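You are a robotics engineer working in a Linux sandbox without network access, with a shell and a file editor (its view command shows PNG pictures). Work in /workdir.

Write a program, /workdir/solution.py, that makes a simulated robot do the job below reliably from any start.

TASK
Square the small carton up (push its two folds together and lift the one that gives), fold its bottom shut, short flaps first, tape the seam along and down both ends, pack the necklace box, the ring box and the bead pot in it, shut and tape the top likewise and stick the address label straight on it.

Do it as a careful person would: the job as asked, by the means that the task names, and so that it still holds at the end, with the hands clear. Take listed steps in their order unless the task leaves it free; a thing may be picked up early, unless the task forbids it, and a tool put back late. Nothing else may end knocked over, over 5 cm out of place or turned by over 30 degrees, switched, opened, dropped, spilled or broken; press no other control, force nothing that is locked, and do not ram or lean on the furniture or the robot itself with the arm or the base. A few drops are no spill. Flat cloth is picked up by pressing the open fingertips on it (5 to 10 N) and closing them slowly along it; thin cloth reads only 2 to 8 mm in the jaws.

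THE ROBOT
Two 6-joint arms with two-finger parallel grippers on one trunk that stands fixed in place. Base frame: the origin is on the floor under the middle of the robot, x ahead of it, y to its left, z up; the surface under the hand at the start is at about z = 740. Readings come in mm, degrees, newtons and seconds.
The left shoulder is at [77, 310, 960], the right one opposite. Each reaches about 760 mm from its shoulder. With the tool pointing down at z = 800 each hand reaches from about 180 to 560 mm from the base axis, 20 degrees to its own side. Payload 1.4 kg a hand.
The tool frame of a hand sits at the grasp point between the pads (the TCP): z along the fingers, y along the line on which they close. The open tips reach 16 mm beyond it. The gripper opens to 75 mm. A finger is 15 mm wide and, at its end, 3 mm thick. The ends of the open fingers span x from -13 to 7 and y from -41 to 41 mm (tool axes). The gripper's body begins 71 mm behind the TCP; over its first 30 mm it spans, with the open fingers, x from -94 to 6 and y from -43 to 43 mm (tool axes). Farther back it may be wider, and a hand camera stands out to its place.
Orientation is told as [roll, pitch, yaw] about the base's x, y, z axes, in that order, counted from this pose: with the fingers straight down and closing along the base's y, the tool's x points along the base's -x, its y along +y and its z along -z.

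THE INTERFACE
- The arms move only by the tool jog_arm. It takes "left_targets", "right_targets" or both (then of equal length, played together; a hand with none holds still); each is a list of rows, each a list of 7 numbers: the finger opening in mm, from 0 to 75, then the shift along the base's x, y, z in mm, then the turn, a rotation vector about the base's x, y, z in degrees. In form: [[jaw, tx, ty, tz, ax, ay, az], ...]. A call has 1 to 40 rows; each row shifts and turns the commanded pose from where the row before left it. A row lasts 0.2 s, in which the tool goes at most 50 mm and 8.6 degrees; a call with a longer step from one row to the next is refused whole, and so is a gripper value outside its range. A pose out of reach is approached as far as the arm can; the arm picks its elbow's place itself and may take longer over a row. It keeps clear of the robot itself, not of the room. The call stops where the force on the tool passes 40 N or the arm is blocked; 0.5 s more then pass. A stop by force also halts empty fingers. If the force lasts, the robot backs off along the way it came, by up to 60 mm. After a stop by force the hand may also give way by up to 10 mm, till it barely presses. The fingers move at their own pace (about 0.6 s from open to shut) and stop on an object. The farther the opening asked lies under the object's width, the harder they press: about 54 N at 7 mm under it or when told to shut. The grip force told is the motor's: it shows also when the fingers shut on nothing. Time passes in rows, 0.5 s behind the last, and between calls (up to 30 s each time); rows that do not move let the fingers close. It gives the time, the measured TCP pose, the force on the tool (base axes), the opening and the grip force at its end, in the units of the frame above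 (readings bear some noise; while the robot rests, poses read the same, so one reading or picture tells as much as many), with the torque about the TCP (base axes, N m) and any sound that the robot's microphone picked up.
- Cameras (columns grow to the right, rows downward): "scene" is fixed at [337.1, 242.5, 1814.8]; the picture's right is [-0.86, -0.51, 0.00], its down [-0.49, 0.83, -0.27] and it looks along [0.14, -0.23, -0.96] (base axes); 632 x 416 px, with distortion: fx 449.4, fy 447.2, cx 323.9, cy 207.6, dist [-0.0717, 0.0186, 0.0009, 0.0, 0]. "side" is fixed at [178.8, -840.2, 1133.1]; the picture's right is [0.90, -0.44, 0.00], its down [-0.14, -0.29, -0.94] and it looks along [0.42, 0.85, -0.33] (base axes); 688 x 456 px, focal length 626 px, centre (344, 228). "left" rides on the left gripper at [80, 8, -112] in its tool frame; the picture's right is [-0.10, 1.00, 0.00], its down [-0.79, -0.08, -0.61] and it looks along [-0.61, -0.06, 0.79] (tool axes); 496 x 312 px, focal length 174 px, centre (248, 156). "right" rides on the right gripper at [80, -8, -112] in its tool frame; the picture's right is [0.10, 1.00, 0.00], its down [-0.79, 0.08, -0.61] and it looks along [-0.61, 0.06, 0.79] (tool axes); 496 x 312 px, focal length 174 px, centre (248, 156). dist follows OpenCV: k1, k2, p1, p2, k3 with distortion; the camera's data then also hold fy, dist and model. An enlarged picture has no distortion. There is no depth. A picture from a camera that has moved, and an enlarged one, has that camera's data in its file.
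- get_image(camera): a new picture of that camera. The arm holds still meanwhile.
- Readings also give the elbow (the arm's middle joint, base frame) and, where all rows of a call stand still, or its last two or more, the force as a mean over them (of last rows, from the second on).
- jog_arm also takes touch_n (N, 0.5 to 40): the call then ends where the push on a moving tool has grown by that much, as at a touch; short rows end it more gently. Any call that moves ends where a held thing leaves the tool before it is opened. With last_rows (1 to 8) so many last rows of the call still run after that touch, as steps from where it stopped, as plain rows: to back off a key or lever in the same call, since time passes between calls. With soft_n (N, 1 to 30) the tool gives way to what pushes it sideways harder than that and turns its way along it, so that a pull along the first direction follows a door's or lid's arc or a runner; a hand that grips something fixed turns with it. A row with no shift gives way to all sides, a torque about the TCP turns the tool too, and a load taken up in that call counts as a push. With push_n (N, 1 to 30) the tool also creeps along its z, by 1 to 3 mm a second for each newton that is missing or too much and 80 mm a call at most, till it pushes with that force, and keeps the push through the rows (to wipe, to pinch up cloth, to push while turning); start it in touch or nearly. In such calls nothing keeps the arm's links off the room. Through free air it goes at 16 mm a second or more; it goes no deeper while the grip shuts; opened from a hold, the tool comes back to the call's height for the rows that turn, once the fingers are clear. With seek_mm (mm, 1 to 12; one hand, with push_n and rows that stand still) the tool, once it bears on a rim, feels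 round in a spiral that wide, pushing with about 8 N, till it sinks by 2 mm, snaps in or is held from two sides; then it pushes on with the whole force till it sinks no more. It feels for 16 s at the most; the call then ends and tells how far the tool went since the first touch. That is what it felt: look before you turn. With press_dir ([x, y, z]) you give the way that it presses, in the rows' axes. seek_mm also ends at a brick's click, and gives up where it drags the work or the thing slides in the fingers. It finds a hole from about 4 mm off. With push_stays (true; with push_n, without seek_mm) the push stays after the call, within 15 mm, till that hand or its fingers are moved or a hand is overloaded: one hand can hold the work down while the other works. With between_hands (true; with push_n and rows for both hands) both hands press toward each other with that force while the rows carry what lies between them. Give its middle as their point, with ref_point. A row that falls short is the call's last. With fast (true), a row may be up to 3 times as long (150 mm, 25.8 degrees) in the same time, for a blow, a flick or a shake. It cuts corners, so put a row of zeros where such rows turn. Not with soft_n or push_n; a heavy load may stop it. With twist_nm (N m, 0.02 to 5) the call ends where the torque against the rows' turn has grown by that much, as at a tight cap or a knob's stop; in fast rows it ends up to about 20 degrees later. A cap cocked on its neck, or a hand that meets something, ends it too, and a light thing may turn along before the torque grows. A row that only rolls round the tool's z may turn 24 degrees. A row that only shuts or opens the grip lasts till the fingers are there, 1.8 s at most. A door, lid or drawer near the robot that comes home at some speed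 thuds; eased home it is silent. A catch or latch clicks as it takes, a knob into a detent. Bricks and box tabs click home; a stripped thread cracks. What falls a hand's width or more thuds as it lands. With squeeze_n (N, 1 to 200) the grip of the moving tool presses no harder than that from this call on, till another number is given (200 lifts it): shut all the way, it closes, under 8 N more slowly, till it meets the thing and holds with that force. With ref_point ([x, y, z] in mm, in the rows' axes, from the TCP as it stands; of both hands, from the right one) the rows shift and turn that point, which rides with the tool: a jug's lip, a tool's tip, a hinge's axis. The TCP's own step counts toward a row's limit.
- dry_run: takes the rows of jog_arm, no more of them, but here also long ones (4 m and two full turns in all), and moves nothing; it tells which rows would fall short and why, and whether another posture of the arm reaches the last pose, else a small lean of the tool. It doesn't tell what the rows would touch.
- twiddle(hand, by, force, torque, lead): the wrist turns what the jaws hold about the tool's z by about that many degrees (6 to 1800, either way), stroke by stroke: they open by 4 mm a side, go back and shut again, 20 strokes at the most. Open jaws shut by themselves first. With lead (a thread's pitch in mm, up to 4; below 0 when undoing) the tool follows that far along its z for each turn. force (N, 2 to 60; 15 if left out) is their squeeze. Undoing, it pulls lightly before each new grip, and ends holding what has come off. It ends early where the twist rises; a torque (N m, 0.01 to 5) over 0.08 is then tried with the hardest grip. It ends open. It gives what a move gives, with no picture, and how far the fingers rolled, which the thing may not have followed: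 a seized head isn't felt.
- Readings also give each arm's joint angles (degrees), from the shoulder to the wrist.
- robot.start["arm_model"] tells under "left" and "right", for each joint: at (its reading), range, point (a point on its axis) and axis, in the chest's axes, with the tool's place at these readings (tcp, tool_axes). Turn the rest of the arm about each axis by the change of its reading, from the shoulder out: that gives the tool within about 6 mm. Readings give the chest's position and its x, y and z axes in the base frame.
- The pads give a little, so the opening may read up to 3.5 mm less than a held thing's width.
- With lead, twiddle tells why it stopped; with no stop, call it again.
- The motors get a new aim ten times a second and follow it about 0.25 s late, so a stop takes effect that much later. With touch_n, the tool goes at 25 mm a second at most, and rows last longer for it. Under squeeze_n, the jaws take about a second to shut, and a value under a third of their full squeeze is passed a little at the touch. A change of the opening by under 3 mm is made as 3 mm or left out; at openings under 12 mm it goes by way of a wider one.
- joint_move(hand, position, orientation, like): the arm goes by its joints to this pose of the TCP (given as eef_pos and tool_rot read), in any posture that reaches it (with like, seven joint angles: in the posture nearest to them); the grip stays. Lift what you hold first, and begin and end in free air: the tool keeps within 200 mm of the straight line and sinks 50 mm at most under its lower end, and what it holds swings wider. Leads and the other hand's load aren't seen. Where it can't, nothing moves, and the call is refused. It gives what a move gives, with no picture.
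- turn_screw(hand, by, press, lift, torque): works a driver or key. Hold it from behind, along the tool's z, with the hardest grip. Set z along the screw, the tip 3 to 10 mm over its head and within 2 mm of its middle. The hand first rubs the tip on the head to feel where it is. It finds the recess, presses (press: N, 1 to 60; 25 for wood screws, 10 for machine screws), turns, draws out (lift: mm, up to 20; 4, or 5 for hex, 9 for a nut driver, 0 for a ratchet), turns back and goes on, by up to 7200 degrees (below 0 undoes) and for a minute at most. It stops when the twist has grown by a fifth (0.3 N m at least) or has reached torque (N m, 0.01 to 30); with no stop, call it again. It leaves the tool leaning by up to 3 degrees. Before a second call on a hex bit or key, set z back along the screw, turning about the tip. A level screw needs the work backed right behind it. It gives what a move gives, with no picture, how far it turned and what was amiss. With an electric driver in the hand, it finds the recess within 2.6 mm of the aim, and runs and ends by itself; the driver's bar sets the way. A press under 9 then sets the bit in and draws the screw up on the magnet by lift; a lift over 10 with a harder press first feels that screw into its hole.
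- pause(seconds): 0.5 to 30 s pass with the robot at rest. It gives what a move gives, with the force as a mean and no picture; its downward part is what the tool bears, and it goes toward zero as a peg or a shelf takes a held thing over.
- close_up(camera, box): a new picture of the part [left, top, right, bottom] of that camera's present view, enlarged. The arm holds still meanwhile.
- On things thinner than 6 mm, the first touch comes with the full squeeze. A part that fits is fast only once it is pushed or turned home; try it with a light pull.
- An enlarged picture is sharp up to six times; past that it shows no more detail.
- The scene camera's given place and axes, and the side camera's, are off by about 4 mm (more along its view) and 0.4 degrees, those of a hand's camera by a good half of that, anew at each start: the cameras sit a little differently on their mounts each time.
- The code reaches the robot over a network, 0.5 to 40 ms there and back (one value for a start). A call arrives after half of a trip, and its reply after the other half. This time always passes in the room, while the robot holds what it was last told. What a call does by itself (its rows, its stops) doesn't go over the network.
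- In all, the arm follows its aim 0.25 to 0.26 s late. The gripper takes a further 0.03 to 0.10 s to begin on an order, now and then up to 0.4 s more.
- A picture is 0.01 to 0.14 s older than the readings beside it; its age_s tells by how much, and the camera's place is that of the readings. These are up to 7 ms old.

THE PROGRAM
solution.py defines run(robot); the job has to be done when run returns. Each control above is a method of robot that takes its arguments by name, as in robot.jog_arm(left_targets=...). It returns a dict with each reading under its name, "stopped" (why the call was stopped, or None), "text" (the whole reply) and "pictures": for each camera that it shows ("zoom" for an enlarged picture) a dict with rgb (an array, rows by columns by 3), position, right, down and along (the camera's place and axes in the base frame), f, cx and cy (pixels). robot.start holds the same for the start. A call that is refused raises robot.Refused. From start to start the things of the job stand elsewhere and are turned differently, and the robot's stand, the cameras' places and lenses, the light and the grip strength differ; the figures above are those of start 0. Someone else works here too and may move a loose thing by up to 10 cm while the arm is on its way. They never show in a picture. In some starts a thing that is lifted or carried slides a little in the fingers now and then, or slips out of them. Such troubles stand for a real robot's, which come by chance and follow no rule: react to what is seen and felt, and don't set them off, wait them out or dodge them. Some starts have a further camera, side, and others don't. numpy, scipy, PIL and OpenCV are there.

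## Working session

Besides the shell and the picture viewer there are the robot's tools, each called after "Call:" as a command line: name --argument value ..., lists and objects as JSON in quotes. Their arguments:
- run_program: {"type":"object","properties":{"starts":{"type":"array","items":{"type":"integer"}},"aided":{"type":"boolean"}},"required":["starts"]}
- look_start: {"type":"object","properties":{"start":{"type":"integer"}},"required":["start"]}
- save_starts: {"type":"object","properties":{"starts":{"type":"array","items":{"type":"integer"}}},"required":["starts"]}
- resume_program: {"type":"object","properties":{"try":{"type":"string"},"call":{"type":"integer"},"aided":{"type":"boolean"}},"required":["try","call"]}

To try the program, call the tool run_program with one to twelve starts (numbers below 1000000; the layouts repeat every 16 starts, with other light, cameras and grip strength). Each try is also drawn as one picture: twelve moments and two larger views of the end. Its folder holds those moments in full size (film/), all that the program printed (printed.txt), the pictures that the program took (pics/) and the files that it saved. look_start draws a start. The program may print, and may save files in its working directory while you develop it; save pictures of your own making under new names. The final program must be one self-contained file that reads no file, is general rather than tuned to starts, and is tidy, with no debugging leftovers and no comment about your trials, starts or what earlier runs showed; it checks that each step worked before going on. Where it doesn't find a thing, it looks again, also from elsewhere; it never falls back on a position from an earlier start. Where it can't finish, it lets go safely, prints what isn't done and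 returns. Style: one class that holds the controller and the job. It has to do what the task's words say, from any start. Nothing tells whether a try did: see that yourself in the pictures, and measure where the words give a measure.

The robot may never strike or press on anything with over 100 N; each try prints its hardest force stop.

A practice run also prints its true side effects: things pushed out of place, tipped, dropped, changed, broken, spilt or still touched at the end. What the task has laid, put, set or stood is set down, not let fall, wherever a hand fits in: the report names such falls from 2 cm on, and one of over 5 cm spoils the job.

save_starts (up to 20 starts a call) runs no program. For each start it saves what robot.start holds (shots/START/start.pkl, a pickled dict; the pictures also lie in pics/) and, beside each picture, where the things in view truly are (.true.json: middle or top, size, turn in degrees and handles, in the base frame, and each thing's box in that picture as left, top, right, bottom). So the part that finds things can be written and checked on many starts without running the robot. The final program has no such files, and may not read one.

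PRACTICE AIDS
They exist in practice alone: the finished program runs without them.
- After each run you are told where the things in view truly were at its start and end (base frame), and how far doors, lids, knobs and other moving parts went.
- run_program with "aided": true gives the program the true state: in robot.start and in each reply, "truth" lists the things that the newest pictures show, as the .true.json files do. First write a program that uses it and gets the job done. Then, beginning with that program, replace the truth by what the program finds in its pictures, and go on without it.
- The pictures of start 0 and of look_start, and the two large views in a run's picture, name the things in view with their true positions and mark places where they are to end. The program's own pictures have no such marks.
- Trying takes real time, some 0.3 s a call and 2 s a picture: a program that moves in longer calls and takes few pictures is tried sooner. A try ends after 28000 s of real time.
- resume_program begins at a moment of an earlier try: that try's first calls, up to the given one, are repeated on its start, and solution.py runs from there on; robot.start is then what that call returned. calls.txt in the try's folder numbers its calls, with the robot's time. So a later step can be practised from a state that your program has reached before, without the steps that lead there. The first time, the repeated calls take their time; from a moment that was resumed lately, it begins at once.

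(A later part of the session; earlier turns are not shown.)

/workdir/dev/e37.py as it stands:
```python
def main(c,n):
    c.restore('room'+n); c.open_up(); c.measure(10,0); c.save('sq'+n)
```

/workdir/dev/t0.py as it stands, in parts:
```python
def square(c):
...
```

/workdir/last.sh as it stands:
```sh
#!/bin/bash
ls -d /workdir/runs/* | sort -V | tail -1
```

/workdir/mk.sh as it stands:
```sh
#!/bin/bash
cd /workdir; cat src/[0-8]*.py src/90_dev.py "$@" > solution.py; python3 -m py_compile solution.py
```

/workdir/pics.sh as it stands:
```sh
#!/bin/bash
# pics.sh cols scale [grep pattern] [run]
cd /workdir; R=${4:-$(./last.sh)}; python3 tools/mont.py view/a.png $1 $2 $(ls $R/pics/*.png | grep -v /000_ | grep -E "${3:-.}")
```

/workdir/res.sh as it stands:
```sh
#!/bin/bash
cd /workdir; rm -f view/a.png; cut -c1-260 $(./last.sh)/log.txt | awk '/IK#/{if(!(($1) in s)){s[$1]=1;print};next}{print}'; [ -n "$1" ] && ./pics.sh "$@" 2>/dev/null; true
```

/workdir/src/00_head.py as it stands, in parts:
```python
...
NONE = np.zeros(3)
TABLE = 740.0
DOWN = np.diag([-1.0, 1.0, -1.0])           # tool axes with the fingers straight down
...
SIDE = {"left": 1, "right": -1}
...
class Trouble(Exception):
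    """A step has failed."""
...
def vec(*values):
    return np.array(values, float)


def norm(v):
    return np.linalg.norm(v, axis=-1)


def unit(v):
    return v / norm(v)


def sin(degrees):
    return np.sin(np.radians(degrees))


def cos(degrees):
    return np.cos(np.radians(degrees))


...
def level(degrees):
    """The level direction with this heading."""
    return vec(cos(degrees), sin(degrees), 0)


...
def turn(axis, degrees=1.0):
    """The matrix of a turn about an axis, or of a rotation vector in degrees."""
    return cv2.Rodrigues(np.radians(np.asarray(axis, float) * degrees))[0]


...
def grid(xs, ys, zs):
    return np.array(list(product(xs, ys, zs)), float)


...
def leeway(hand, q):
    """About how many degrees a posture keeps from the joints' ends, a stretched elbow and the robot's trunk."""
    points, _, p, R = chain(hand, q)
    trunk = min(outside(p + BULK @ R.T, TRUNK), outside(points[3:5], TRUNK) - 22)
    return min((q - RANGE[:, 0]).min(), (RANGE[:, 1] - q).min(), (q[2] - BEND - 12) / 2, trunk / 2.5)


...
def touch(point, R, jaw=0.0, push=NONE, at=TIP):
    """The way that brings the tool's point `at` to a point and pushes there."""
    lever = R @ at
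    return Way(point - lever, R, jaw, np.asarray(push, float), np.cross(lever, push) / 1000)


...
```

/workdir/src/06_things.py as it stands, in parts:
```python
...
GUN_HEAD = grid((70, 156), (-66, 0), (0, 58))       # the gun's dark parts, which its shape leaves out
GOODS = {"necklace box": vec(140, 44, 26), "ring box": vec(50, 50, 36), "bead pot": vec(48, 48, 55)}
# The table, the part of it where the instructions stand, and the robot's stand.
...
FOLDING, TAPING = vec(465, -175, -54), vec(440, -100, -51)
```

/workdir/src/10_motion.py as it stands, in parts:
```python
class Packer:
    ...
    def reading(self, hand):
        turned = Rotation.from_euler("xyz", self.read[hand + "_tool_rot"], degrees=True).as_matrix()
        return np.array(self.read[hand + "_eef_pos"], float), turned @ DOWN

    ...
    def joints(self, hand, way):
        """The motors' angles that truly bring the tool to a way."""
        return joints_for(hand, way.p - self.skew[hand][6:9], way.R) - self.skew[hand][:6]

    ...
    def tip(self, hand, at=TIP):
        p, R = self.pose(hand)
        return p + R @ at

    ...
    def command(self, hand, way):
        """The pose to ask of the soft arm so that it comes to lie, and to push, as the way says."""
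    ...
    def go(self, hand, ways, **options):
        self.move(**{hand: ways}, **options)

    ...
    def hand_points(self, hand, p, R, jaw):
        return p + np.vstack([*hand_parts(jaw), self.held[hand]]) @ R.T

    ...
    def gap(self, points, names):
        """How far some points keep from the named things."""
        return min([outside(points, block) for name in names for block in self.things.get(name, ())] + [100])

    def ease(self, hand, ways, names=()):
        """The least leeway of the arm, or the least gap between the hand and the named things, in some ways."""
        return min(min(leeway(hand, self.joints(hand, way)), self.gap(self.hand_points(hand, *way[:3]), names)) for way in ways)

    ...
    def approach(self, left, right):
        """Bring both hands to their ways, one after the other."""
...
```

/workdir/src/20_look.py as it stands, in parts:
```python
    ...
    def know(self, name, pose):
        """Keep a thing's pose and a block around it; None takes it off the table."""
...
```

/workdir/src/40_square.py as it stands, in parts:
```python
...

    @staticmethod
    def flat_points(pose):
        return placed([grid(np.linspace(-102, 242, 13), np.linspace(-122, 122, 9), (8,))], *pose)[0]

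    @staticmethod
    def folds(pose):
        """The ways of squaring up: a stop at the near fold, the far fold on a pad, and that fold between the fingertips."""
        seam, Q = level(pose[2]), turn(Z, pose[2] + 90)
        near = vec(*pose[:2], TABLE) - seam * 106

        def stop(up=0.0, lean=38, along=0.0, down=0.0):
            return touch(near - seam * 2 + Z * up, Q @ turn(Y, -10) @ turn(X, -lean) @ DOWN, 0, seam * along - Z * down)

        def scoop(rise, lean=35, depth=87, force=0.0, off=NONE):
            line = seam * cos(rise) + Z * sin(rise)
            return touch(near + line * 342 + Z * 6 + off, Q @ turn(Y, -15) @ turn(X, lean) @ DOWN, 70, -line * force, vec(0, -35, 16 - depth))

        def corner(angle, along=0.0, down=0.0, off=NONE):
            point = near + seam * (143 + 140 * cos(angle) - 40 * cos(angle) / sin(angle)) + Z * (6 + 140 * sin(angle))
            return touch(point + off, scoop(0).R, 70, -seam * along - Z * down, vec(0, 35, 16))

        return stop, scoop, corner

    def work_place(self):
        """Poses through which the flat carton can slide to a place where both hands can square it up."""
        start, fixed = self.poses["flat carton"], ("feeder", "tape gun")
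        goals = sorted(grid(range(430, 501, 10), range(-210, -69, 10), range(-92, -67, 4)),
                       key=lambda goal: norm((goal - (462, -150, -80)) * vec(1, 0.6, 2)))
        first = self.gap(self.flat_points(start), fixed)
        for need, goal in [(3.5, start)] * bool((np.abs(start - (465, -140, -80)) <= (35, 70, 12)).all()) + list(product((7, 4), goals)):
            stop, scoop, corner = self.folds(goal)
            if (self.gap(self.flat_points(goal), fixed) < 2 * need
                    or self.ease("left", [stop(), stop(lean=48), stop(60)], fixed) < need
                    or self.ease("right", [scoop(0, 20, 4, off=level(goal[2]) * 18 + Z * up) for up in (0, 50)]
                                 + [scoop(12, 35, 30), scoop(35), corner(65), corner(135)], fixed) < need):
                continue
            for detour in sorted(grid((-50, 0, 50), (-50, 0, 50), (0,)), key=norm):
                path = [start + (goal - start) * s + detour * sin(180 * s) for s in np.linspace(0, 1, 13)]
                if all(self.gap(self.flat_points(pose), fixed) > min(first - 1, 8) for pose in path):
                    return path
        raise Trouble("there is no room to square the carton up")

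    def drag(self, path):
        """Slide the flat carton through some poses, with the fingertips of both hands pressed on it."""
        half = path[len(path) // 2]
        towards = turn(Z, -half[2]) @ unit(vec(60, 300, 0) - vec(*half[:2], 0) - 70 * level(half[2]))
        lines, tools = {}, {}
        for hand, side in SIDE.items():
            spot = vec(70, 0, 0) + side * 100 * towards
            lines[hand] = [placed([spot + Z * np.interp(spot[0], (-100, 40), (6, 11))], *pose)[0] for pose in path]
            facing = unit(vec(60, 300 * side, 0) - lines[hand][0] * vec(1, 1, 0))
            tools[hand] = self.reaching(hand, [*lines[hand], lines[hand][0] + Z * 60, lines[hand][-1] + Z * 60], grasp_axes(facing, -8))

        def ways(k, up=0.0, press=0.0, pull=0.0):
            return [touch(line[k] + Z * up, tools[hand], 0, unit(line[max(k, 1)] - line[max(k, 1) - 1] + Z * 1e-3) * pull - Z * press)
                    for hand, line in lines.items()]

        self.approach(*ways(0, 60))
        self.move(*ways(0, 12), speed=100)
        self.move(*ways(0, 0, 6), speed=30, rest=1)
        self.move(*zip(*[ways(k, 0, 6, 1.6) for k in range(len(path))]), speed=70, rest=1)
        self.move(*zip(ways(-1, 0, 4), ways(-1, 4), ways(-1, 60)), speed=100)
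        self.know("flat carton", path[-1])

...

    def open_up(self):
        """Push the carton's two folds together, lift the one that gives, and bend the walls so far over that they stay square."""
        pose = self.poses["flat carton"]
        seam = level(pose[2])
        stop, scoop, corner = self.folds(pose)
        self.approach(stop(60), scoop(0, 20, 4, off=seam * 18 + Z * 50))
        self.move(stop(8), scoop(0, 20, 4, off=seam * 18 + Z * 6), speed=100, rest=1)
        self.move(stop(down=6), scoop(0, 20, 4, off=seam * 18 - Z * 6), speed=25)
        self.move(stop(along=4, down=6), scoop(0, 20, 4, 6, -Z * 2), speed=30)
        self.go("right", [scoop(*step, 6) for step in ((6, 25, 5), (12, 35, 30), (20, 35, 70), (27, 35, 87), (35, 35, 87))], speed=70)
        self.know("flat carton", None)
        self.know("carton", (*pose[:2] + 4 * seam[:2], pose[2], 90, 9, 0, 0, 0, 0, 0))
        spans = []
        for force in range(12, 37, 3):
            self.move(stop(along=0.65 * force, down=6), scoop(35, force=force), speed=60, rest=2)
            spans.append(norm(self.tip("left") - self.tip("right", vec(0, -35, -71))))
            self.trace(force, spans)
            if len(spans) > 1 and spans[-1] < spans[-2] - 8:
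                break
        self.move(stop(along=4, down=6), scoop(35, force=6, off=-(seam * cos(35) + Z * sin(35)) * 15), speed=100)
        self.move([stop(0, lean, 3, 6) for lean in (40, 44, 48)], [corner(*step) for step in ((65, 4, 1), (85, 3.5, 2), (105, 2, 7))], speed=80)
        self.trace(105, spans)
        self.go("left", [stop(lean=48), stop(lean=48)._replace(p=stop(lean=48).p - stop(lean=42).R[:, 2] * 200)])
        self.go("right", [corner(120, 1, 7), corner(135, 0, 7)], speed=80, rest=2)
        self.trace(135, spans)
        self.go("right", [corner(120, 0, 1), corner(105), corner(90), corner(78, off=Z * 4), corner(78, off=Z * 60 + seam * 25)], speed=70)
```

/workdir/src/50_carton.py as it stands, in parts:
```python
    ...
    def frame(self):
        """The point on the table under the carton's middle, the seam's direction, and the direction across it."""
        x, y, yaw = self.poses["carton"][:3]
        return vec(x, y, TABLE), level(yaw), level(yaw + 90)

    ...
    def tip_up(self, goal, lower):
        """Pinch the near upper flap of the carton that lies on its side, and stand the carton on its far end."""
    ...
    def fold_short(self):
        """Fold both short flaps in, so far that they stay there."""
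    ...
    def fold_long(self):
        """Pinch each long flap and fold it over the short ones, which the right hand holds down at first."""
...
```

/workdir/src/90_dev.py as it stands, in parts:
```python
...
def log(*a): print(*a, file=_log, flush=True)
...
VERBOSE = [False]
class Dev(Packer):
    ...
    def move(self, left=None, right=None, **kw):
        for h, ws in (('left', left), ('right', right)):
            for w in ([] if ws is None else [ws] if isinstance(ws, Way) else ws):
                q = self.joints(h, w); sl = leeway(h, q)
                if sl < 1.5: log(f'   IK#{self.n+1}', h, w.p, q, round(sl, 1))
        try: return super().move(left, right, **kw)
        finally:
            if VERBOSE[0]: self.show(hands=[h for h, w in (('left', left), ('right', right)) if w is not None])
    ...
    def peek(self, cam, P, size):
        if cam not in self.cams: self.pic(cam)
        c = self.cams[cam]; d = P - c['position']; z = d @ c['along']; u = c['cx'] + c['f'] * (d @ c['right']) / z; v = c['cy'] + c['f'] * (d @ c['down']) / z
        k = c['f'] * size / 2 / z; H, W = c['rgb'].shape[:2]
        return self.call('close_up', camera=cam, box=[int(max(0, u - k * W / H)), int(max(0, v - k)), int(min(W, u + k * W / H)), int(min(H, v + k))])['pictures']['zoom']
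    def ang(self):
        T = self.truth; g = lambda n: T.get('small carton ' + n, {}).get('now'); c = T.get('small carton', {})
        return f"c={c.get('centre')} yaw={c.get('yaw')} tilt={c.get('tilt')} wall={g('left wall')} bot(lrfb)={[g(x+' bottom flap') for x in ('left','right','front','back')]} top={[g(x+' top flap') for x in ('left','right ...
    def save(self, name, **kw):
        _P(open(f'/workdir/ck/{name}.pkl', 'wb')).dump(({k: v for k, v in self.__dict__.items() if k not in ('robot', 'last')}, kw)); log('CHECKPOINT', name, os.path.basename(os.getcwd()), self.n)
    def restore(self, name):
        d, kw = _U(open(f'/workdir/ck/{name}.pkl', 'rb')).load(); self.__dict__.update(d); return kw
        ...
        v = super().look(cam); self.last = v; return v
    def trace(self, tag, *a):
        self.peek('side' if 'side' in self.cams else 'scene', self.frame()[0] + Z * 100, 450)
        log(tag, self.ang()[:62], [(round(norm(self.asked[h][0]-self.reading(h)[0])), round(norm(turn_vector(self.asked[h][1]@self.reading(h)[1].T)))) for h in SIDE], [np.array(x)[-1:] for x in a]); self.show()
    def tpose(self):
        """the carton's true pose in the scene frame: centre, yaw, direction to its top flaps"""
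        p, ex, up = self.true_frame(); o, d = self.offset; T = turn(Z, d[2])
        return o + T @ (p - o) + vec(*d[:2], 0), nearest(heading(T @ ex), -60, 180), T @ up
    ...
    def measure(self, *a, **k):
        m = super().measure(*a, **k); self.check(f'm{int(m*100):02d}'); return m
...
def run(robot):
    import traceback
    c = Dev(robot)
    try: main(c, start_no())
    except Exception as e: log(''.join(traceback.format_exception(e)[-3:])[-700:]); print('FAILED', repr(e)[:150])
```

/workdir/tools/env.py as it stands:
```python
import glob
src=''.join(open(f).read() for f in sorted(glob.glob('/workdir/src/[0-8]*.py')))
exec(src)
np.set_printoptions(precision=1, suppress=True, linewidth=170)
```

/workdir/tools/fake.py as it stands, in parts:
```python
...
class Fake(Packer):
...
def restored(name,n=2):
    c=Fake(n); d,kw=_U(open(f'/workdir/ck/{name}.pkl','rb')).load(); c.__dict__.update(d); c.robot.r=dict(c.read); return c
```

```bash
cd /workdir; python3 - <<'EOF'
s=open('src/40_square.py').read()
a=s.index('    @staticmethod\n    def folds'); b=s.index('    def work_place')
s=s[:a]+'''    @staticmethod
    def folds(pose, swing):
        """The ways of squaring up: fingertips at the near fold, at the far one, and in that one's groove as it rises.

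        The tips lean so that, with one corner on the table, another one meets the fold between its two walls."""
        seam, Q = level(pose[2]), turn(Z, pose[2] + 90)
        near, roll = vec(*pose[:2], TABLE) - seam * 106, 28 + swing
        slope = np.degrees(np.arcsin(8.3 / (6 * cos(roll) + 15 * sin(roll))))
        R, nib = Q @ turn(Z, -swing) @ turn(X, slope) @ DOWN @ turn(Z, -roll), vec(-8, 3, 16)

        def stop(along=0.0, down=0.0, up=0.0, lean=35):
            return touch(near + Z * (up + 3.5), Q @ turn(X, -lean) @ DOWN, 0, seam * along - Z * down, vec(0, -3, 16))

        def edge(force=0.0, down=0.0, up=0.0, back=0.0):
            return touch(near + seam * (341 + back) + Z * (up + 8.3), R, 0, -unit(seam * 341 + Z * (up + 4)) * force - Z * down, nib)

        def groove(angle, along=0.0, down=0.0, off=NONE):
            wall = seam * cos(angle) + Z * sin(angle)
            return touch(near + seam * 201 + Z * 3.4 + wall * 140 + off, R, 0, -seam * along - wall * down, nib)

        return stop, edge, groove

    def swing_for(self, pose, need):
        """How far the right hand has to swing round the far fold to square a carton up there; None if it can't."""
        for swing in range(0, 41, 8):
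            stop, edge, groove = self.folds(pose, swing)
            if (self.ease("left", [stop(), stop(lean=48), stop(up=60)], FIXED) > need and
                    self.ease("right", [edge(back=18), edge(up=50, back=18), groove(65), groove(135)], FIXED) > need):
                return swing
        return None

'''+s[b:]
a=s.index('    def work_place'); b=s.index('    def drag')
s=s[:a]+'''    def work_place(self):
        """Poses through which the flat carton can slide to a place where both hands can square it up."""
        start = self.poses["flat carton"]
        goals = sorted(grid(range(430, 501, 10), range(-210, -69, 10), range(-92, -67, 4)),
                       key=lambda goal: norm((goal - (456, -140, -84)) * vec(1, 0.6, 2)))
        first = self.gap(self.flat_points(start), FIXED)
        for need, goal in [(3.5, start)] * bool((np.abs(start - (460, -140, -81)) <= (35, 70, 13)).all()) + list(product((7, 4), goals)):
            if self.gap(self.flat_points(goal), FIXED) < 2 * need or self.swing_for(goal, need) is None:
                continue
            for detour in sorted(grid((-50, 0, 50), (-50, 0, 50), (0,)), key=norm):
                path = [start + (goal - start) * s + detour * sin(180 * s) for s in np.linspace(0, 1, 13)]
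                if all(self.gap(self.flat_points(pose), FIXED) > min(first - 1, 8) for pose in path):
                    return path
        raise Trouble("there is no room to square the carton up")

'''+s[b:]
a=s.index('    def open_up')
s=s[:a]+'''    def open_up(self, force=21):
        """Push the carton's two folds together, lift the one that gives, and bend the walls so far over that they stay square."""
        pose = self.poses["flat carton"]
        seam = level(pose[2])
        stop, edge, groove = self.folds(pose, self.swing_for(pose, 5) or self.swing_for(pose, 2) or 0)

        def span():
            return norm(self.tip("left") - self.tip("right"))

        self.approach(stop(up=60), edge(up=50, back=18))
        self.move(stop(up=8), edge(up=8, back=18), speed=100, rest=3)
        self.move(stop(0, 6), edge(0, 2.5, back=18), speed=25)
        self.move([stop(3, 6), stop(7, 6), stop(7, 6)], [edge(7, 2), edge(10), edge(10, up=25)], speed=35, rest=1)
        flat = span()
        self.know("carton", (*pose[:2] + 4 * seam[:2], pose[2], 90, 9, 0, 0, 0, 0, 0)); self.trace('lift', [flat])
        self.move(stop(0.8 * force, 6), edge(force, up=28), speed=60, rest=2); self.trace('peak', [span()])
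        self.move([stop(11, 6), stop(7, 6)], [groove(22, 8, 7), groove(40, 4.5, 6)], speed=80, rest=1); self.trace(40, [span()])
        if not 10 < flat - span() < 40:
            raise Trouble("the fold didn't give")
        self.know("flat carton", None)
        self.move([stop(4, 6, lean=lean) for lean in (38, 44, 48)], [groove(angle, 3, 6) for angle in (65, 90, 105)], speed=80); self.trace(105, [span()])
        self.go("left", [stop(lean=48), stop(lean=48)._replace(p=stop(lean=48).p - stop(lean=42).R[:, 2] * 200)])
        self.go("right", [groove(120, 3.6, 7), groove(135, 5, 8)], speed=80, rest=2); self.trace(135)
        self.go("right", [groove(115, 1.5, 4), groove(95, 0, 3), groove(85, 0, 1), groove(80, off=(Z + seam) * 5),
                          groove(80, off=Z * 50 + seam * 30)], speed=70); self.trace('free')
'''
open('src/40_square.py','w').write(s)
s=open('src/06_things.py').read()
s=s.replace('GOODS = {','FIXED = ("feeder", "tape gun")\nGOODS = {')
open('src/06_things.py','w').write(s)
s=open('src/90_dev.py').read()
a=s.index('    def trace'); b=s.index('    def tpose')
s=s[:a]+'''    def trace(self, tag, *a):
        self.peek('side' if 'side' in self.cams else 'scene', self.frame()[0] + Z * 100, 450)
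        log(tag, self.ang().split(' bot')[0], [(round(norm(self.asked[h][0]-self.reading(h)[0])), round(norm(vec(*self.read[h+'_ft_force'])))) for h in SIDE], *[np.array(x) for x in a])
'''+s[b:]
open('src/90_dev.py','w').write(s)
EOF
cat > /tmp/t.py <<'EOF'
exec(open('/workdir/tools/fake.py').read())
for n in range(16):
    c=Fake(n); t=time.process_time(); p=c.work_place()[-1]; sw=c.swing_for(p,5); stop,edge,groove=c.folds(p,sw or 0)
    print(n,c.poses['flat carton'],p,sw,[round(norm(c.command(h,f(22))[0]-c.command(h,f(0))[0])) for h,f in (('left',lambda F:stop(.8*F,6*(F>0))),('right',edge))],c.poses['tape gun'],round(time.process_time()-t,1))
for n in ('27','30','19'):
    c=restored('room'+n); p=c.poses['flat carton']; print(n,p,c.swing_for(p,5),c.swing_for(p,2))
EOF
python3 /tmp/t.py
```

```text
0 [ 552. -164.  -96.] [ 450. -140.  -84.] 8 [66, 113] [ 520. -520.    5.] 0.0
1 [ 483. -184.  -76.] [ 460. -140.  -84.] 8 [67, 114] [ 520. -520.    5.] 0.0
2 [ 438. -122.  -90.] [ 438. -122.  -90.] 0 [64, 99] [ 520. -520.    5.] 0.0
3 [ 449. -176.   13.] [ 460. -140.  -84.] 8 [67, 114] [ 520. -520.    5.] 0.0
4 [ 475. -249.    0.] [ 460. -140.  -84.] 24 [67, 124] [ 499. -513.    5.] 0.0
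5 [419. -54. -90.] [ 460. -140.  -84.] 8 [67, 114] [ 520. -520.    5.] 0.0
6 [381. -57. -58.] [ 460. -140.  -84.] 8 [67, 114] [ 520. -520.    5.] 0.0
7 [447. -38.   1.] [ 460. -140.  -84.] 8 [67, 114] [ 520. -520.    5.] 0.0
8 [ 475. -180.  -90.] [ 460. -140.  -84.] 8 [67, 114] [ 520. -520.    5.] 0.0
9 [ 432. -261.  -61.] [ 450. -150.  -84.] 8 [67, 114] [ 448. -613.    5.] 0.0
10 [ 475. -180.  -90.] [ 460. -140.  -84.] 8 [67, 114] [ 520. -520.    5.] 0.0
11 [ 419. -271.  -63.] [ 440. -170.  -72.] 32 [80, 137] [ 499. -563.    5.] 0.4
12 [ 436.  -63. -106.] [ 460. -140.  -84.] 8 [67, 114] [ 520. -520.    5.] 0.0
13 [ 435. -177.  -27.] [ 460. -140.  -84.] 8 [67, 114] [ 520. -520.    5.] 0.0
14 [ 424. -192.  -79.] [ 430. -170.  -80.] 16 [72, 122] [ 520. -520.    5.] 0.9
15 [413. -93. -92.] [ 450. -140.  -88.] 16 [66, 115] [ 499. -463.    5.] 0.3
27 [ 440.4 -196.4  -74.6] None 40
30 [ 438.6 -196.9  -76. ] None 24
19 [ 446.3 -154.4  -73.4] None 32
```

```bash
cd /workdir; ./mk.sh dev/e37.py
```

```text
(no output)
```

Call:
resume_program --try "077_start30" --call 89 --aided true

```text
start 30: the program ran to its end; ended at 226 s after 20 calls; force stops 0; side effects: none; picture: runs/084_start30/film.png
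truly, at the start (base frame, mm): small carton middle [424.0, -192.0, 742.0], turned -79.0 degrees; necklace box middle [420.0, 10.0, 753.0], turned -94.0 degrees; small carton inside top [380.0, -200.0, 813.0], turned -79.0 degrees; ring box middle [277.0, -38.0, 758.0], turned -146.0 degrees; bead pot middle [398.0, 134.0, 767.0], turned 72.0 degrees; address label middle [538.0, 30.0, 815.0], turned -90.0 degrees; small carton front bottom flap middle [339.0, -208.0, 742.0], turned to 0.0 degrees (shut 90.0, open 0.0); small carton left bottom flap middle [337.0, -178.0, 748.0], turned to 0.0 degrees (shut 90.0, open 0.0); small carton back bottom flap middle [365.0, -345.0, 751.0], turned to 0.0 degrees (shut 90.0, open 0.0); small carton right bottom flap middle [375.0, -374.0, 744.0], turned to -0.0 degrees (shut 90.0, open 0.0); small carton left wall middle [418.0, -162.0, 748.0], turned to 2.0 degrees (shut 90.0, open 0.0); small carton back wall middle [450.0, -329.0, 751.0], turned to 178.0 degrees (shut 90.0, open 0.0); small carton right wall middle [456.0, -359.0, 744.0], turned to 2.0 degrees (shut 90.0, open 0.0); small carton left top flap middle [499.0, -147.0, 748.0], turned to 0.0 degrees (shut 90.0, open 0.0); small carton front top flap middle [509.0, -176.0, 742.0], turned to 0.0 degrees (shut 90.0, open 0.0); small carton back top flap middle [535.0, -313.0, 751.0], turned to 0.0 degrees (shut 90.0, open 0.0)
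truly, at the end (base frame, mm): small carton middle [401.0, -37.0, 742.0], turned -84.0 degrees; necklace box middle [468.0, 181.0, 753.0], turned -49.0 degrees; small carton inside top [356.0, -42.0, 814.0], turned -84.0 degrees; ring box middle [309.0, 106.0, 758.0], turned -148.0 degrees; bead pot middle [398.0, 134.0, 767.0], turned 72.0 degrees; address label middle [538.0, 30.0, 819.0], turned -90.0 degrees; red tape gun middle [448.0, -613.0, 769.0], turned 5.0 degrees; small carton right bottom flap middle [335.0, -195.0, 792.0], turned to 0.0 degrees (shut 90.0, open 0.0); small carton back bottom flap middle [325.0, -143.0, 846.0], turned to 0.0 degrees (shut 90.0, open 0.0); small carton right wall middle [417.0, -186.0, 793.0], turned to 45.6 degrees (shut 90.0, open 0.0)
truly, parts that move: small carton front bottom flap turns from 90 (shut) to 0 (open) degrees: 0 at the start, 0 to 0.1 on the way, 0.1 at the end; small carton left bottom flap turns from 90 (shut) to 0 (open) degrees: 0 at the start, 0 to 0 on the way, 0 at the end; small carton back bottom flap turns from 90 (shut) to 0 (open) degrees: 0 at the start, 0 to 0 on the way, 0 at the end; small carton right bottom flap turns from 90 (shut) to 0 (open) degrees: -0 at the start, -0 to -0 on the way, 0 at the end; small carton left wall turns from 90 (shut) to 0 (open) degrees: 2 at the start, 2 to 102.3 on the way, 45.6 at the end; small carton back wall turns from 90 (shut) to 0 (open) degrees: 178 at the start, 77.7 to 178 on the way, 134.4 at the end; small carton right wall turns from 90 (shut) to 0 (open) degrees: 2 at the start, 2 to 102.3 on the way, 45.6 at the end; small carton left top flap turns from 90 (shut) to 0 (open) degrees: 0 at the start, 0 to 5.4 on the way, 3.7 at the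 end
FAILED PicklingError("Can't pickle <class '<run_path>.View'>: import of module '<run_path>' failed")
```

```bash
cd /workdir; ./res.sh 3 0.6 zoom
```

```text
lift c=[442.0, -182.0, 747.0] yaw=-76.0 tilt=3 wall=2.0 [(15, 11), (51, 7)] [342.1]
peak c=[442.0, -182.0, 742.0] yaw=-76.0 tilt=0 wall=13.4 [(67, 19), (104, 19)] [333.5]
40 c=[444.0, -182.0, 742.0] yaw=-75.0 tilt=0 wall=35.1 [(15, 12), (49, 9)] [326.9]
105 c=[442.0, -182.0, 745.0] yaw=-76.0 tilt=0 wall=102.3 [(23, 11), (11, 2)] [219.5]
135 c=[401.0, -37.0, 742.0] yaw=-84.0 tilt=0 wall=61.4 [(3, 2), (7, 1)]
free c=[401.0, -37.0, 742.0] yaw=-84.0 tilt=0 wall=45.6 [(3, 1), (2, 3)]
#109 m01 seen [400.3 -90.4 -84.6  90.   38.4   0.    0.    0.    0.    0. ] | true [393.9 -92.9 813.4] -76.0 [1.  0.2 0.1] wall=45.6 bot(lrfb)=[0.0, 0.0, 0.1, 0.0] top=[3.7, 0.0, -0.5, 0.1]
*100):02d}'); return m
                                  ~~~~~~~~~~^^^^^^^^^^^^^^^^^^^^^^
  File "solution.py", line 1210, in check
    v = self.last; pickle.dump((v._replace(red=v.red.astype(np.float16), yellow=v.yellow.astype(np.float16), light=v.light.astype(np.float16)), dict(self.poses), t, dict(self.truth), self.top), open(f'v{self.n:03d}_{tag}.pkl', 'wb'))
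                   ~~~~~~~~~~~^^^^^^^^^^^^^^^^^^^^^^^^^^^^^^^^^^^^^^^^^^^^^^^^^^^^^^^^^^^^^^^^^^^^^^^^^^^^^^^^^^^^^^^^^^^^^^^^^^^^^^^^^^^^^^^^^^^^^^^^^^^^^^^^^^^^^^^^^^^^^^^^^^^^^^^^^^^^^^^^^^^^^^^^^^^^^^^^^^^^^^^^^^^^^^^^^^^^^^^^^^^
_pickle.PicklingError: Can't pickle <class '<run_path>.View'>: import of module '<run_path>' failed
```

View /workdir/view/a.png

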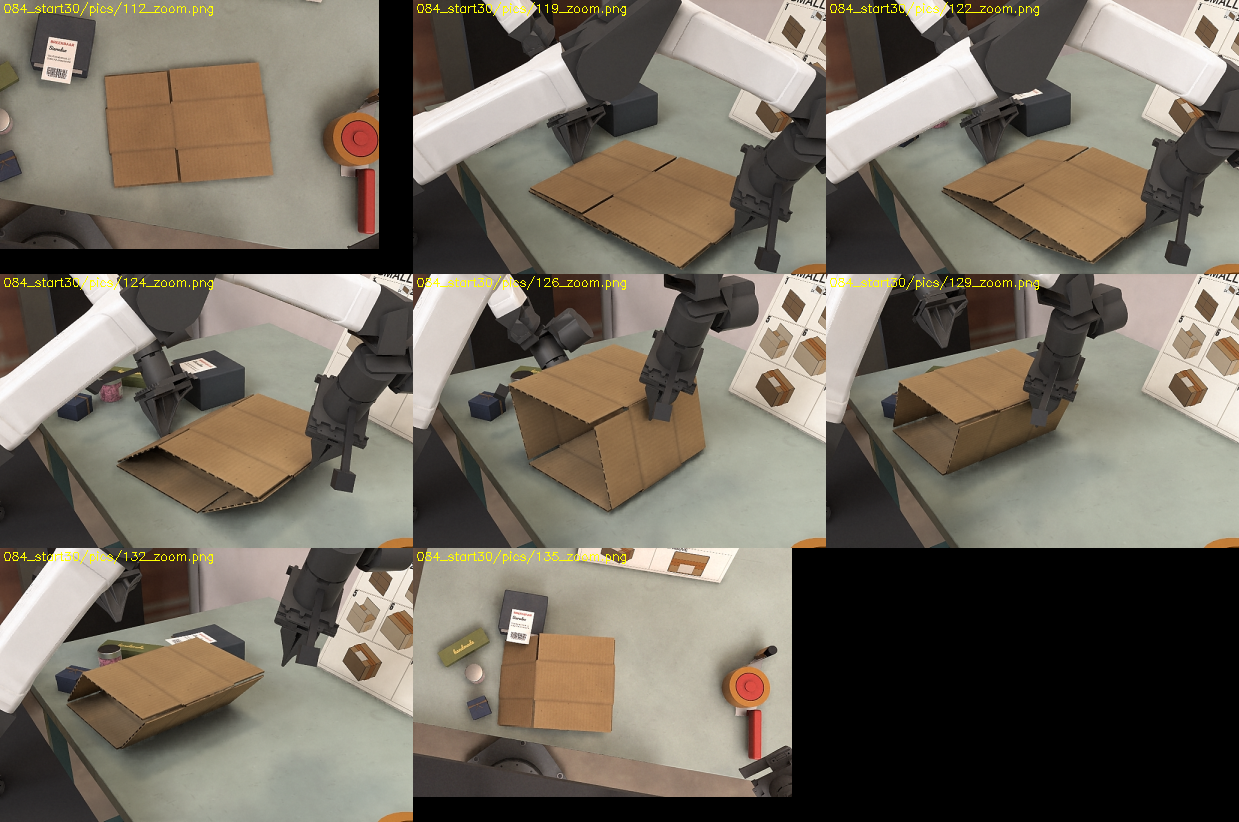

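```bash
cd /workdir; python3 - <<'EOF'
s=open('src/40_square.py').read()
a=s.index('    @staticmethod\n    def folds'); b=s.index('    def work_place')
s=s[:a]+'''    @staticmethod
    def folds(pose, swing, slope=35.5):
        """The ways of squaring up: fingertips at the near fold, one at the far fold, and that fold between two of them.

        The tips slope so that, with one corner on the table, another one meets the fold between its two walls."""
        seam, Q = level(pose[2]), turn(Z, pose[2] + 90)
        R = Q @ turn(Z, -swing) @ turn(X, slope) @ DOWN @ turn(Z, -58)
        nib, heel, upper = vec(-8, -37.5, 16), vec(7, -40.5, 16), vec(7, 37.5, 16)
        near = vec(*pose[:2], TABLE) - seam * 106 + Q[:, 0] * (Q[:, 0] @ R @ (nib - upper)) / 2

        def stop(along=0.0, down=0.0, up=0.0, lean=35):
            return touch(near + Z * (up + 3.5), Q @ turn(X, -lean) @ DOWN, 0, seam * along - Z * down, vec(0, -3, 16))

        def edge(force=0.0, down=0.0, up=0.0, back=0.0):
            span = seam * np.sqrt(341 ** 2 - up ** 2) + Z * (up + R[2] @ (nib - heel))
            return touch(near + span + seam * back, R, 75, -unit(span) * force - Z * down, nib)

        def notch(angle, along=0.0, down=0.0, off=NONE):
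            point = near + seam * (204 + 140 * cos(angle) + 12 * max(0, -cos(angle) / sin(angle))) + Z * (7 + 140 * sin(angle))
            way = touch(point + off - Z * (R[2] @ (upper - nib)), R, 75, -seam * along, nib)
            return way._replace(force=way.force - Z * down, torque=way.torque + touch(point, R, 75, -Z * down, upper).torque)

        return stop, edge, notch

    def swing_for(self, pose, need):
        """How far the right hand has to swing round the far fold to square a carton up there; 0 if it can't."""
        for swing in range(16, 49, 8):
            stop, edge, notch = self.folds(pose, swing)
            if (self.ease("left", [stop(), stop(lean=48), stop(up=60)], FIXED) > need and
                    self.ease("right", [edge(back=18), edge(up=50, back=18), notch(65), notch(135)], FIXED) > need):
                return swing
        return 0

'''+s[b:]
s=s.replace('self.swing_for(goal, need) is None','not self.swing_for(goal, need)')
a=s.index('    def open_up')
s=s[:a]+'''    def open_up(self, force=21):
        """Push the carton's two folds together, lift the one that gives, and bend the walls so far over that they stay square."""
        pose = self.poses["flat carton"]
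        seam = level(pose[2])
        stop, edge, notch = self.folds(pose, self.swing_for(pose, 5) or self.swing_for(pose, 1))

        def span():
            return norm(self.tip("left") - self.tip("right", vec(-8, -37.5, 16)))

        self.approach(stop(up=60), edge(up=50, back=18))
        self.move(stop(up=8), edge(up=8, back=18), speed=100, rest=1)
        self.move(stop(0, 6), edge(0, 2.5, back=18), speed=25)
        self.move([stop(3, 6), stop(7, 6), stop(7, 6)], [edge(7, 2), edge(10), edge(10, up=25)], speed=35, rest=1)
        flat = span()
        self.know("carton", (*pose[:2] + 4 * seam[:2], pose[2], 90, 9, 0, 0, 0, 0, 0)); self.trace('lift', [flat])
        self.move(stop(0.8 * force, 6), edge(force, up=28), speed=60, rest=2); self.trace('peak', [span()])
        self.move([stop(11, 6), stop(7, 6)], [edge(15, up=52), notch(45, 8, 1)], speed=80, rest=1); self.trace(45, [span()])
        if not 10 < flat - span() < 45:
            raise Trouble("the fold didn't give")
        self.know("flat carton", None)
        self.move([stop(4, 6, lean=lean) for lean in (38, 44, 48)], [notch(*step) for step in ((65, 5, 3), (88, 3.5, 5), (105, 2, 7))], speed=80); self.trace(105, [span()])
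        self.go("left", [stop(lean=48), stop(lean=48)._replace(p=stop(lean=48).p - stop(lean=42).R[:, 2] * 200)])
        self.go("right", [notch(120, 0.5, 7), notch(135, 0, 7)], speed=80, rest=2); self.trace(135)
        self.go("right", [notch(120, 0, 2), notch(105, 0, 1), notch(90), notch(78, off=Z * 4), notch(78, off=Z * 60 + seam * 25)], speed=70); self.trace('free')
'''
open('src/40_square.py','w').write(s)
s=open('src/90_dev.py').read()
s=s.replace("v = self.last; pickle.dump((v._replace(red=v.red.astype(np.float16), yellow=v.yellow.astype(np.float16), light=v.light.astype(np.float16)), dict(self.poses), t, dict(self.truth), self.top), open(f'v{self.n:03d}_{tag}.pkl', 'wb'))","v = self.last; pickle.dump((tuple(v._replace(red=v.red.astype(np.float16), yellow=v.yellow.astype(np.float16), light=v.light.astype(np.float16))), dict(self.poses), t, dict(self.truth), self.top), open(f'v{self.n:03d}_{tag}.pkl', 'wb'))")
s=s.replace("log(''.join(traceback.format_exception(e)[-3:])[-700:])","log(*[f'{f.name}:{f.lineno}' for f in traceback.extract_tb(e.__traceback__)], repr(e)[:300])")
open('src/90_dev.py','w').write(s)
EOF
cat > /tmp/t.py <<'EOF'
exec(open('/workdir/tools/fake.py').read())
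for n in range(16):
    c=Fake(n); t=time.process_time(); p=c.work_place()[-1]; sw=c.swing_for(p,5); stop,edge,groove=c.folds(p,sw or 0)
    print(n,p,sw,[round(norm(c.command(h,f(22))[0]-c.command(h,f(0))[0])) for h,f in (('left',lambda F:stop(.8*F,6*(F>0))),('right',edge))],round(time.process_time()-t,1),end='; ')
for n in ('27','30','19'):
    c=restored('room'+n); p=c.poses['flat carton']; print(n,p,c.swing_for(p,5),c.swing_for(p,1))
EOF
python3 /tmp/t.py; ./mk.sh dev/e37.py
```

```text
0 [ 450. -140.  -80.] 40 [68, 132] 0.1; 1 [ 460. -140.  -84.] 16 [69, 123] 0.0; 2 [ 438. -122.  -90.] 16 [68, 112] 0.0; 3 [ 460. -140.  -84.] 16 [69, 123] 0.0; 4 [ 460. -140.  -84.] 24 [68, 125] 0.0; 5 [ 460. -140.  -84.] 16 [69, 123] 0.0; 6 [ 460. -140.  -84.] 16 [69, 123] 0.0; 7 [ 460. -140.  -84.] 16 [69, 123] 0.0; 8 [ 450. -140.  -84.] 32 [67, 126] 0.0; 9 [ 440. -140.  -80.] 40 [68, 131] 0.2; 10 [ 450. -140.  -84.] 32 [67, 126] 0.0; 11 [ 440. -170.  -68.] 40 [83, 141] 0.7; 12 [ 460. -140.  -84.] 48 [68, 131] 0.0; 13 [ 460. -140.  -84.] 16 [69, 123] 0.0; 14 [ 430. -170.  -76.] 0 [73, 121] 2.7; 15 [ 450. -130.  -88.] 48 [67, 123] 0.3; 27 [ 440.4 -196.4  -74.6] 0 0
30 [ 438.6 -196.9  -76. ] 0 0
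19 [ 446.3 -154.4  -73.4] 24 24
```

```bash
cd /workdir; cat > /tmp/t.py <<'EOF'
exec(open('/workdir/tools/fake.py').read())
def rep(c,p):
    print(p,c.poses['tape gun'],c.poses['feeder'])
    for sw in (16,24,32,40,48):
        stop,edge,notch=c.folds(p,sw)
        f=lambda h,ws:' '.join(f"{leeway(h,c.joints(h,w)):.0f}/{c.gap(c.hand_points(h,*w[:3]),FIXED):.0f}" for w in ws)
        print('  ',sw,f('left',[stop(), stop(lean=48), stop(up=60)]),'|',f('right',[edge(back=18), edge(up=50, back=18), notch(65), notch(135)]), c.joints('right',edge(up=50,back=18)))
for n in ('27','30'):
    c=restored('room'+n); rep(c,c.poses['flat carton'])
for n,p in ((12,(460,-140,-84)),(0,(460,-140,-84)),(14,(430,-170,-76))):
    c=Fake(n); rep(c,vec(*p))
EOF
python3 /tmp/t.py
```

```text
[ 440.4 -196.4  -74.6] [ 498.4 -557.6    5.5] [590.2  14.2 -36.7]
   16 26/-8 32/-9 25/31 | 12/4 6/41 15/100 37/100 [-24.2  63.8  46.9  82.3  55.6 -86.3]
   24 27/-6 33/-7 26/31 | 17/3 16/41 24/100 39/100 [-24.6  57.7  58.3  72.1  53.8 -77.4]
   32 27/-3 33/-5 26/31 | 22/3 21/41 30/100 42/100 [-24.8  52.4  68.   62.4  52.8 -68.1]
   40 28/1 34/-2 27/31 | 26/5 25/42 34/100 45/100 [-25.   47.7  76.7  52.9  52.4 -58.5]
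   48 28/4 34/1 28/31 | 30/7 29/44 37/100 47/100 [-25.1  43.5  84.4  43.8  52.9 -48.8]
[ 438.6 -196.9  -76. ] [ 436.4 -617.6    4.2] [569.6  22.2   0.5]
   16 28/-16 34/-18 27/29 | 7/6 -0/56 11/100 33/100 [-22.2  68.7  37.4  88.2  57.2 -80.4]
   24 28/-15 34/-15 28/31 | 15/12 12/58 21/100 36/100 [-22.5  61.   52.1  76.1  55.7 -71.3]
   32 29/-14 35/-11 28/31 | 20/25 19/62 28/100 39/100 [-22.7  55.   63.2  65.5  54.9 -61.9]
   40 30/-10 35/-8 29/31 | 25/44 23/73 31/100 42/100 [-22.8  50.   72.7  55.5  54.9 -52.2]
   48 30/-5 36/-6 29/31 | 29/54 28/80 35/100 44/100 [-22.8  45.5  80.9  46.   55.6 -42.4]
[ 460. -140.  -84.] [ 520. -520.    5.] [607.5 136.9 -81. ]
   16 22/-0 27/-8 21/36 | 24/12 22/48 27/100 34/100 [-18.7  51.   70.5  64.7  55.  -68.6]
   24 22/-0 27/-5 21/36 | 28/12 26/49 31/100 36/100 [-18.7  46.4  78.7  55.3  54.5 -58.8]
   32 23/-0 28/-1 22/36 | 31/19 30/51 34/100 39/100 [-18.6  42.2  86.3  46.2  54.8 -48.9]
   40 24/4 29/3 23/36 | 35/28 34/55 37/100 41/100 [-18.3  38.4  93.3  37.4  56.  -39. ]
   48 25/8 30/8 24/37 | 38/38 37/62 40/100 43/100 [-17.9  35.   99.5  29.2  58.  -29.3]
[ 460. -140.  -84.] [ 520. -520.    5.] [589.5 111.6 -69. ]
   16 22/-20 27/-25 21/31 | 24/12 22/48 27/100 34/100 [-18.7  51.   70.5  64.7  55.  -68.6]
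   24 22/-17 27/-25 21/31 | 28/12 26/49 31/100 36/100 [-18.7  46.4  78.7  55.3  54.5 -58.8]
   32 23/-14 28/-21 22/31 | 31/19 30/51 34/100 39/100 [-18.6  42.2  86.3  46.2  54.8 -48.9]
   40 24/-9 29/-17 23/31 | 35/28 34/55 37/100 41/100 [-18.3  38.4  93.3  37.4  56.  -39. ]
   48 25/-5 30/-13 24/31 | 38/38 37/62 40/100 43/100 [-17.9  35.   99.5  29.2  58.  -29.3]
[ 430. -170.  -76.] [ 520. -520.    5.] [576.  30. -90.]
   16 32/-6 37/-7 31/31 | 16/-4 10/36 17/100 36/100 [-20.7  58.7  56.2  78.   56.6 -80.6]
   24 32/-3 37/-4 31/31 | 21/-4 20/37 26/100 39/100 [-21.   53.4  66.   68.3  55.2 -71.5]
   32 33/-2 38/-0 32/31 | 26/-3 25/37 32/100 42/100 [-21.2  48.6  74.8  58.9  54.6 -61.9]
   40 33/0 38/4 32/32 | 30/9 29/39 35/100 44/100 [-21.3  44.2  82.8  49.7  54.6 -52.2]
   48 34/5 39/8 33/34 | 33/21 32/42 38/100 46/100 [-21.2  40.2  90.   40.8  55.5 -42.4]
```

```bash
cd /workdir; python3 - <<'EOF'
s=open('src/40_square.py').read()
s=s.replace('''        near = vec(*pose[:2], TABLE) - seam * 106 + Q[:, 0] * (Q[:, 0] @ R @ (nib - upper)) / 2
''','''        near, aside = vec(*pose[:2], TABLE) - seam * 106 - Q[:, 0] * 16, Q[:, 0] * (Q[:, 0] @ R @ (nib - upper) - 20)
''')
s=s.replace("span = seam * np.sqrt(341 ** 2 - up ** 2) + Z","span = aside + seam * np.sqrt(341 ** 2 - up ** 2) + Z")
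s=s.replace("way = touch(point + off - Z","way = touch(point + aside + off - Z")
open('src/40_square.py','w').write(s)
EOF
cat > /tmp/t.py <<'EOF'
exec(open('/workdir/tools/fake.py').read())
for n in range(16):
    c=Fake(n); t=time.process_time(); p=c.work_place()[-1]; sw=c.swing_for(p,5); stop,edge,groove=c.folds(p,sw or 0)
    print(n,p,sw,[round(norm(c.command(h,f(22))[0]-c.command(h,f(0))[0])) for h,f in (('left',lambda F:stop(.8*F,6*(F>0))),('right',edge))],round(time.process_time()-t,1),end='; ')
for n in ('27','30','19'):
    c=restored('room'+n); p=c.poses['flat carton']; print(n,p,c.swing_for(p,5),c.swing_for(p,1))
EOF
python3 /tmp/t.py; ./mk.sh dev/e37.py
```

```text
0 [ 460. -140.  -84.] 16 [66, 128] 0.0; 1 [ 460. -140.  -84.] 16 [66, 128] 0.1; 2 [ 438. -122.  -90.] 16 [63, 119] 0.0; 3 [ 460. -140.  -84.] 16 [66, 128] 0.0; 4 [ 460. -140.  -84.] 24 [66, 130] 0.0; 5 [ 460. -140.  -84.] 16 [66, 128] 0.0; 6 [ 460. -140.  -84.] 16 [66, 128] 0.0; 7 [ 460. -140.  -84.] 16 [66, 128] 0.0; 8 [ 475. -180.  -90.] 32 [70, 131] 0.0; 9 [ 450. -140.  -84.] 16 [66, 127] 0.0; 10 [ 475. -180.  -90.] 32 [70, 131] 0.0; 11 [ 440. -170.  -80.] 16 [72, 131] 0.1; 12 [ 460. -140.  -84.] 16 [66, 128] 0.0; 13 [ 460. -140.  -84.] 16 [66, 128] 0.0; 14 [ 440. -170.  -84.] 16 [69, 129] 0.3; 15 [ 450. -130.  -84.] 48 [65, 129] 0.2; 27 [ 440.4 -196.4  -74.6] 0 16
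30 [ 438.6 -196.9  -76. ] 24 16
19 [ 446.3 -154.4  -73.4] 24 24
```

Call:
resume_program --try "077_start30" --call 89 --aided true

```text
start 30: the program ran to its end; ended at 225 s after 20 calls; force stops 0; side effects: none; picture: runs/085_start30/film.png
truly, at the start (base frame, mm): small carton middle [424.0, -192.0, 742.0], turned -79.0 degrees; necklace box middle [420.0, 10.0, 753.0], turned -94.0 degrees; small carton inside top [380.0, -200.0, 813.0], turned -79.0 degrees; ring box middle [277.0, -38.0, 758.0], turned -146.0 degrees; bead pot middle [398.0, 134.0, 767.0], turned 72.0 degrees; address label middle [538.0, 30.0, 815.0], turned -90.0 degrees; small carton front bottom flap middle [339.0, -208.0, 742.0], turned to 0.0 degrees (shut 90.0, open 0.0); small carton left bottom flap middle [337.0, -178.0, 748.0], turned to 0.0 degrees (shut 90.0, open 0.0); small carton back bottom flap middle [365.0, -345.0, 751.0], turned to 0.0 degrees (shut 90.0, open 0.0); small carton right bottom flap middle [375.0, -374.0, 744.0], turned to -0.0 degrees (shut 90.0, open 0.0); small carton left wall middle [418.0, -162.0, 748.0], turned to 2.0 degrees (shut 90.0, open 0.0); small carton back wall middle [450.0, -329.0, 751.0], turned to 178.0 degrees (shut 90.0, open 0.0); small carton right wall middle [456.0, -359.0, 744.0], turned to 2.0 degrees (shut 90.0, open 0.0); small carton left top flap middle [499.0, -147.0, 748.0], turned to 0.0 degrees (shut 90.0, open 0.0); small carton front top flap middle [509.0, -176.0, 742.0], turned to 0.0 degrees (shut 90.0, open 0.0); small carton back top flap middle [535.0, -313.0, 751.0], turned to 0.0 degrees (shut 90.0, open 0.0)
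truly, at the end (base frame, mm): small carton middle [458.0, -193.0, 742.0], turned -68.0 degrees; necklace box middle [468.0, 181.0, 753.0], turned -49.0 degrees; ring box middle [309.0, 106.0, 758.0], turned -148.0 degrees; bead pot middle [398.0, 134.0, 767.0], turned 72.0 degrees; address label middle [538.0, 30.0, 815.0], turned -90.0 degrees; small carton right bottom flap middle [424.0, -330.0, 812.0], turned to -0.0 degrees (shut 90.0, open 0.0); small carton back bottom flap middle [387.0, -248.0, 883.0], turned to 0.0 degrees (shut 90.0, open 0.0); red tape gun middle [448.0, -613.0, 769.0], turned 5.0 degrees; small carton right wall middle [501.0, -299.0, 812.0], turned to 79.6 degrees (shut 90.0, open 0.0); small carton back wall middle [467.0, -216.0, 883.0], turned to 100.4 degrees (shut 90.0, open 0.0); small carton front bottom flap middle [378.0, -225.0, 743.0], turned to 1.3 degrees (shut 90.0, open 0.0); small carton left bottom flap middle [348.0, -141.0, 813.0], turned to 0.0 degrees (shut 90.0, open 0.0)
truly, parts that move: small carton front bottom flap turns from 90 (shut) to 0 (open) degrees: 0 at the start, 0 to 2 on the way, 1.3 at the end; small carton left bottom flap turns from 90 (shut) to 0 (open) degrees: 0 at the start, 0 to 0 on the way, 0 at the end; small carton back bottom flap turns from 90 (shut) to 0 (open) degrees: 0 at the start, 0 to 0 on the way, 0 at the end; small carton right bottom flap turns from 90 (shut) to 0 (open) degrees: -0 at the start, -0 to -0 on the way, -0 at the end; small carton left wall turns from 90 (shut) to 0 (open) degrees: 2 at the start, 2 to 135 on the way, 79.6 at the end; small carton back wall turns from 90 (shut) to 0 (open) degrees: 178 at the start, 45 to 178 on the way, 100.4 at the end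; small carton right wall turns from 90 (shut) to 0 (open) degrees: 2 at the start, 2 to 135 on the way, 79.6 at the end; small carton left top flap turns from 90 (shut) to 0 (open) degrees: 0 at the start, 0 to 5.7 on the way, 1.4 at the end
```

```bash
cd /workdir; ./res.sh 3 0.6 zoom
```

```text
lift c=[437.0, -182.0, 746.0] yaw=-72.0 tilt=3 wall=2.0 [(15, 12), (54, 9)] [338.]
peak c=[437.0, -182.0, 742.0] yaw=-72.0 tilt=0 wall=11.9 [(68, 19), (110, 18)] [329.7]
45 c=[441.0, -181.0, 742.0] yaw=-70.0 tilt=0 wall=38.1 [(15, 10), (43, 5)] [321.9]
105 c=[452.0, -177.0, 743.0] yaw=-66.0 tilt=1 wall=98.3 [(23, 12), (27, 9)] [233.4]
135 c=[459.0, -193.0, 743.0] yaw=-67.0 tilt=2 wall=135.0 [(3, 2), (20, 9)]
free c=[458.0, -193.0, 742.0] yaw=-68.0 tilt=0 wall=79.6 [(2, 1), (1, 3)]
#109 m01 seen [ 457.2 -210.5  -68.5   90.     7.8    0.     0.     0.     0.     0. ] | true [ 457.3 -212.4  813.6] -69.0 [0.9 0.4 0. ] wall=79.6 bot(lrfb)=[0.0, -0.0, 1.3, 0.0] top=[1.4, -0.0, 0.0, -1.3]
CHECKPOINT sq30 085_start30 109
```

```bash
cd /workdir; python3 - <<'EOF'
s=open('src/40_square.py').read()
s=s.replace('''            point = near + seam * (204 + 140 * cos(angle) + 12 * max(0, -cos(angle) / sin(angle))) + Z * (7 + 140 * sin(angle))
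            way = touch(point + aside + off - Z * (R[2] @ (upper - nib)), R, 75, -seam * along, nib)
            return way._replace(force=way.force - Z * down, torque=way.torque + touch(point, R, 75, -Z * down, upper).torque)
''','''            span = aside + seam * (204 + 140 * cos(angle) + 12 * max(0, -cos(angle) / sin(angle)))
            way = touch(near + span + off + Z * (7 + 140 * sin(angle) - R[2] @ (upper - nib)), R, 75, -unit(span) * along, nib)
            return way._replace(force=way.force - Z * down, torque=way.torque + touch(NONE, R, 75, -Z * down, upper).torque)
''')
open('src/40_square.py','w').write(s)
EOF
cat > dev/e39.py <<'EOF'
def main(c,n):
    c.restore('sq'+n); VERBOSE[0]=False
    c.tip_up(FOLDING,0); c.measure(8,4); c.save('up'+n)
    c.fold_short(); c.measure(3,15); c.save('short'+n)
    c.fold_long(); c.measure(2,10); c.save('long'+n)
EOF
./mk.sh dev/e39.py
```

```text
(no output)
```

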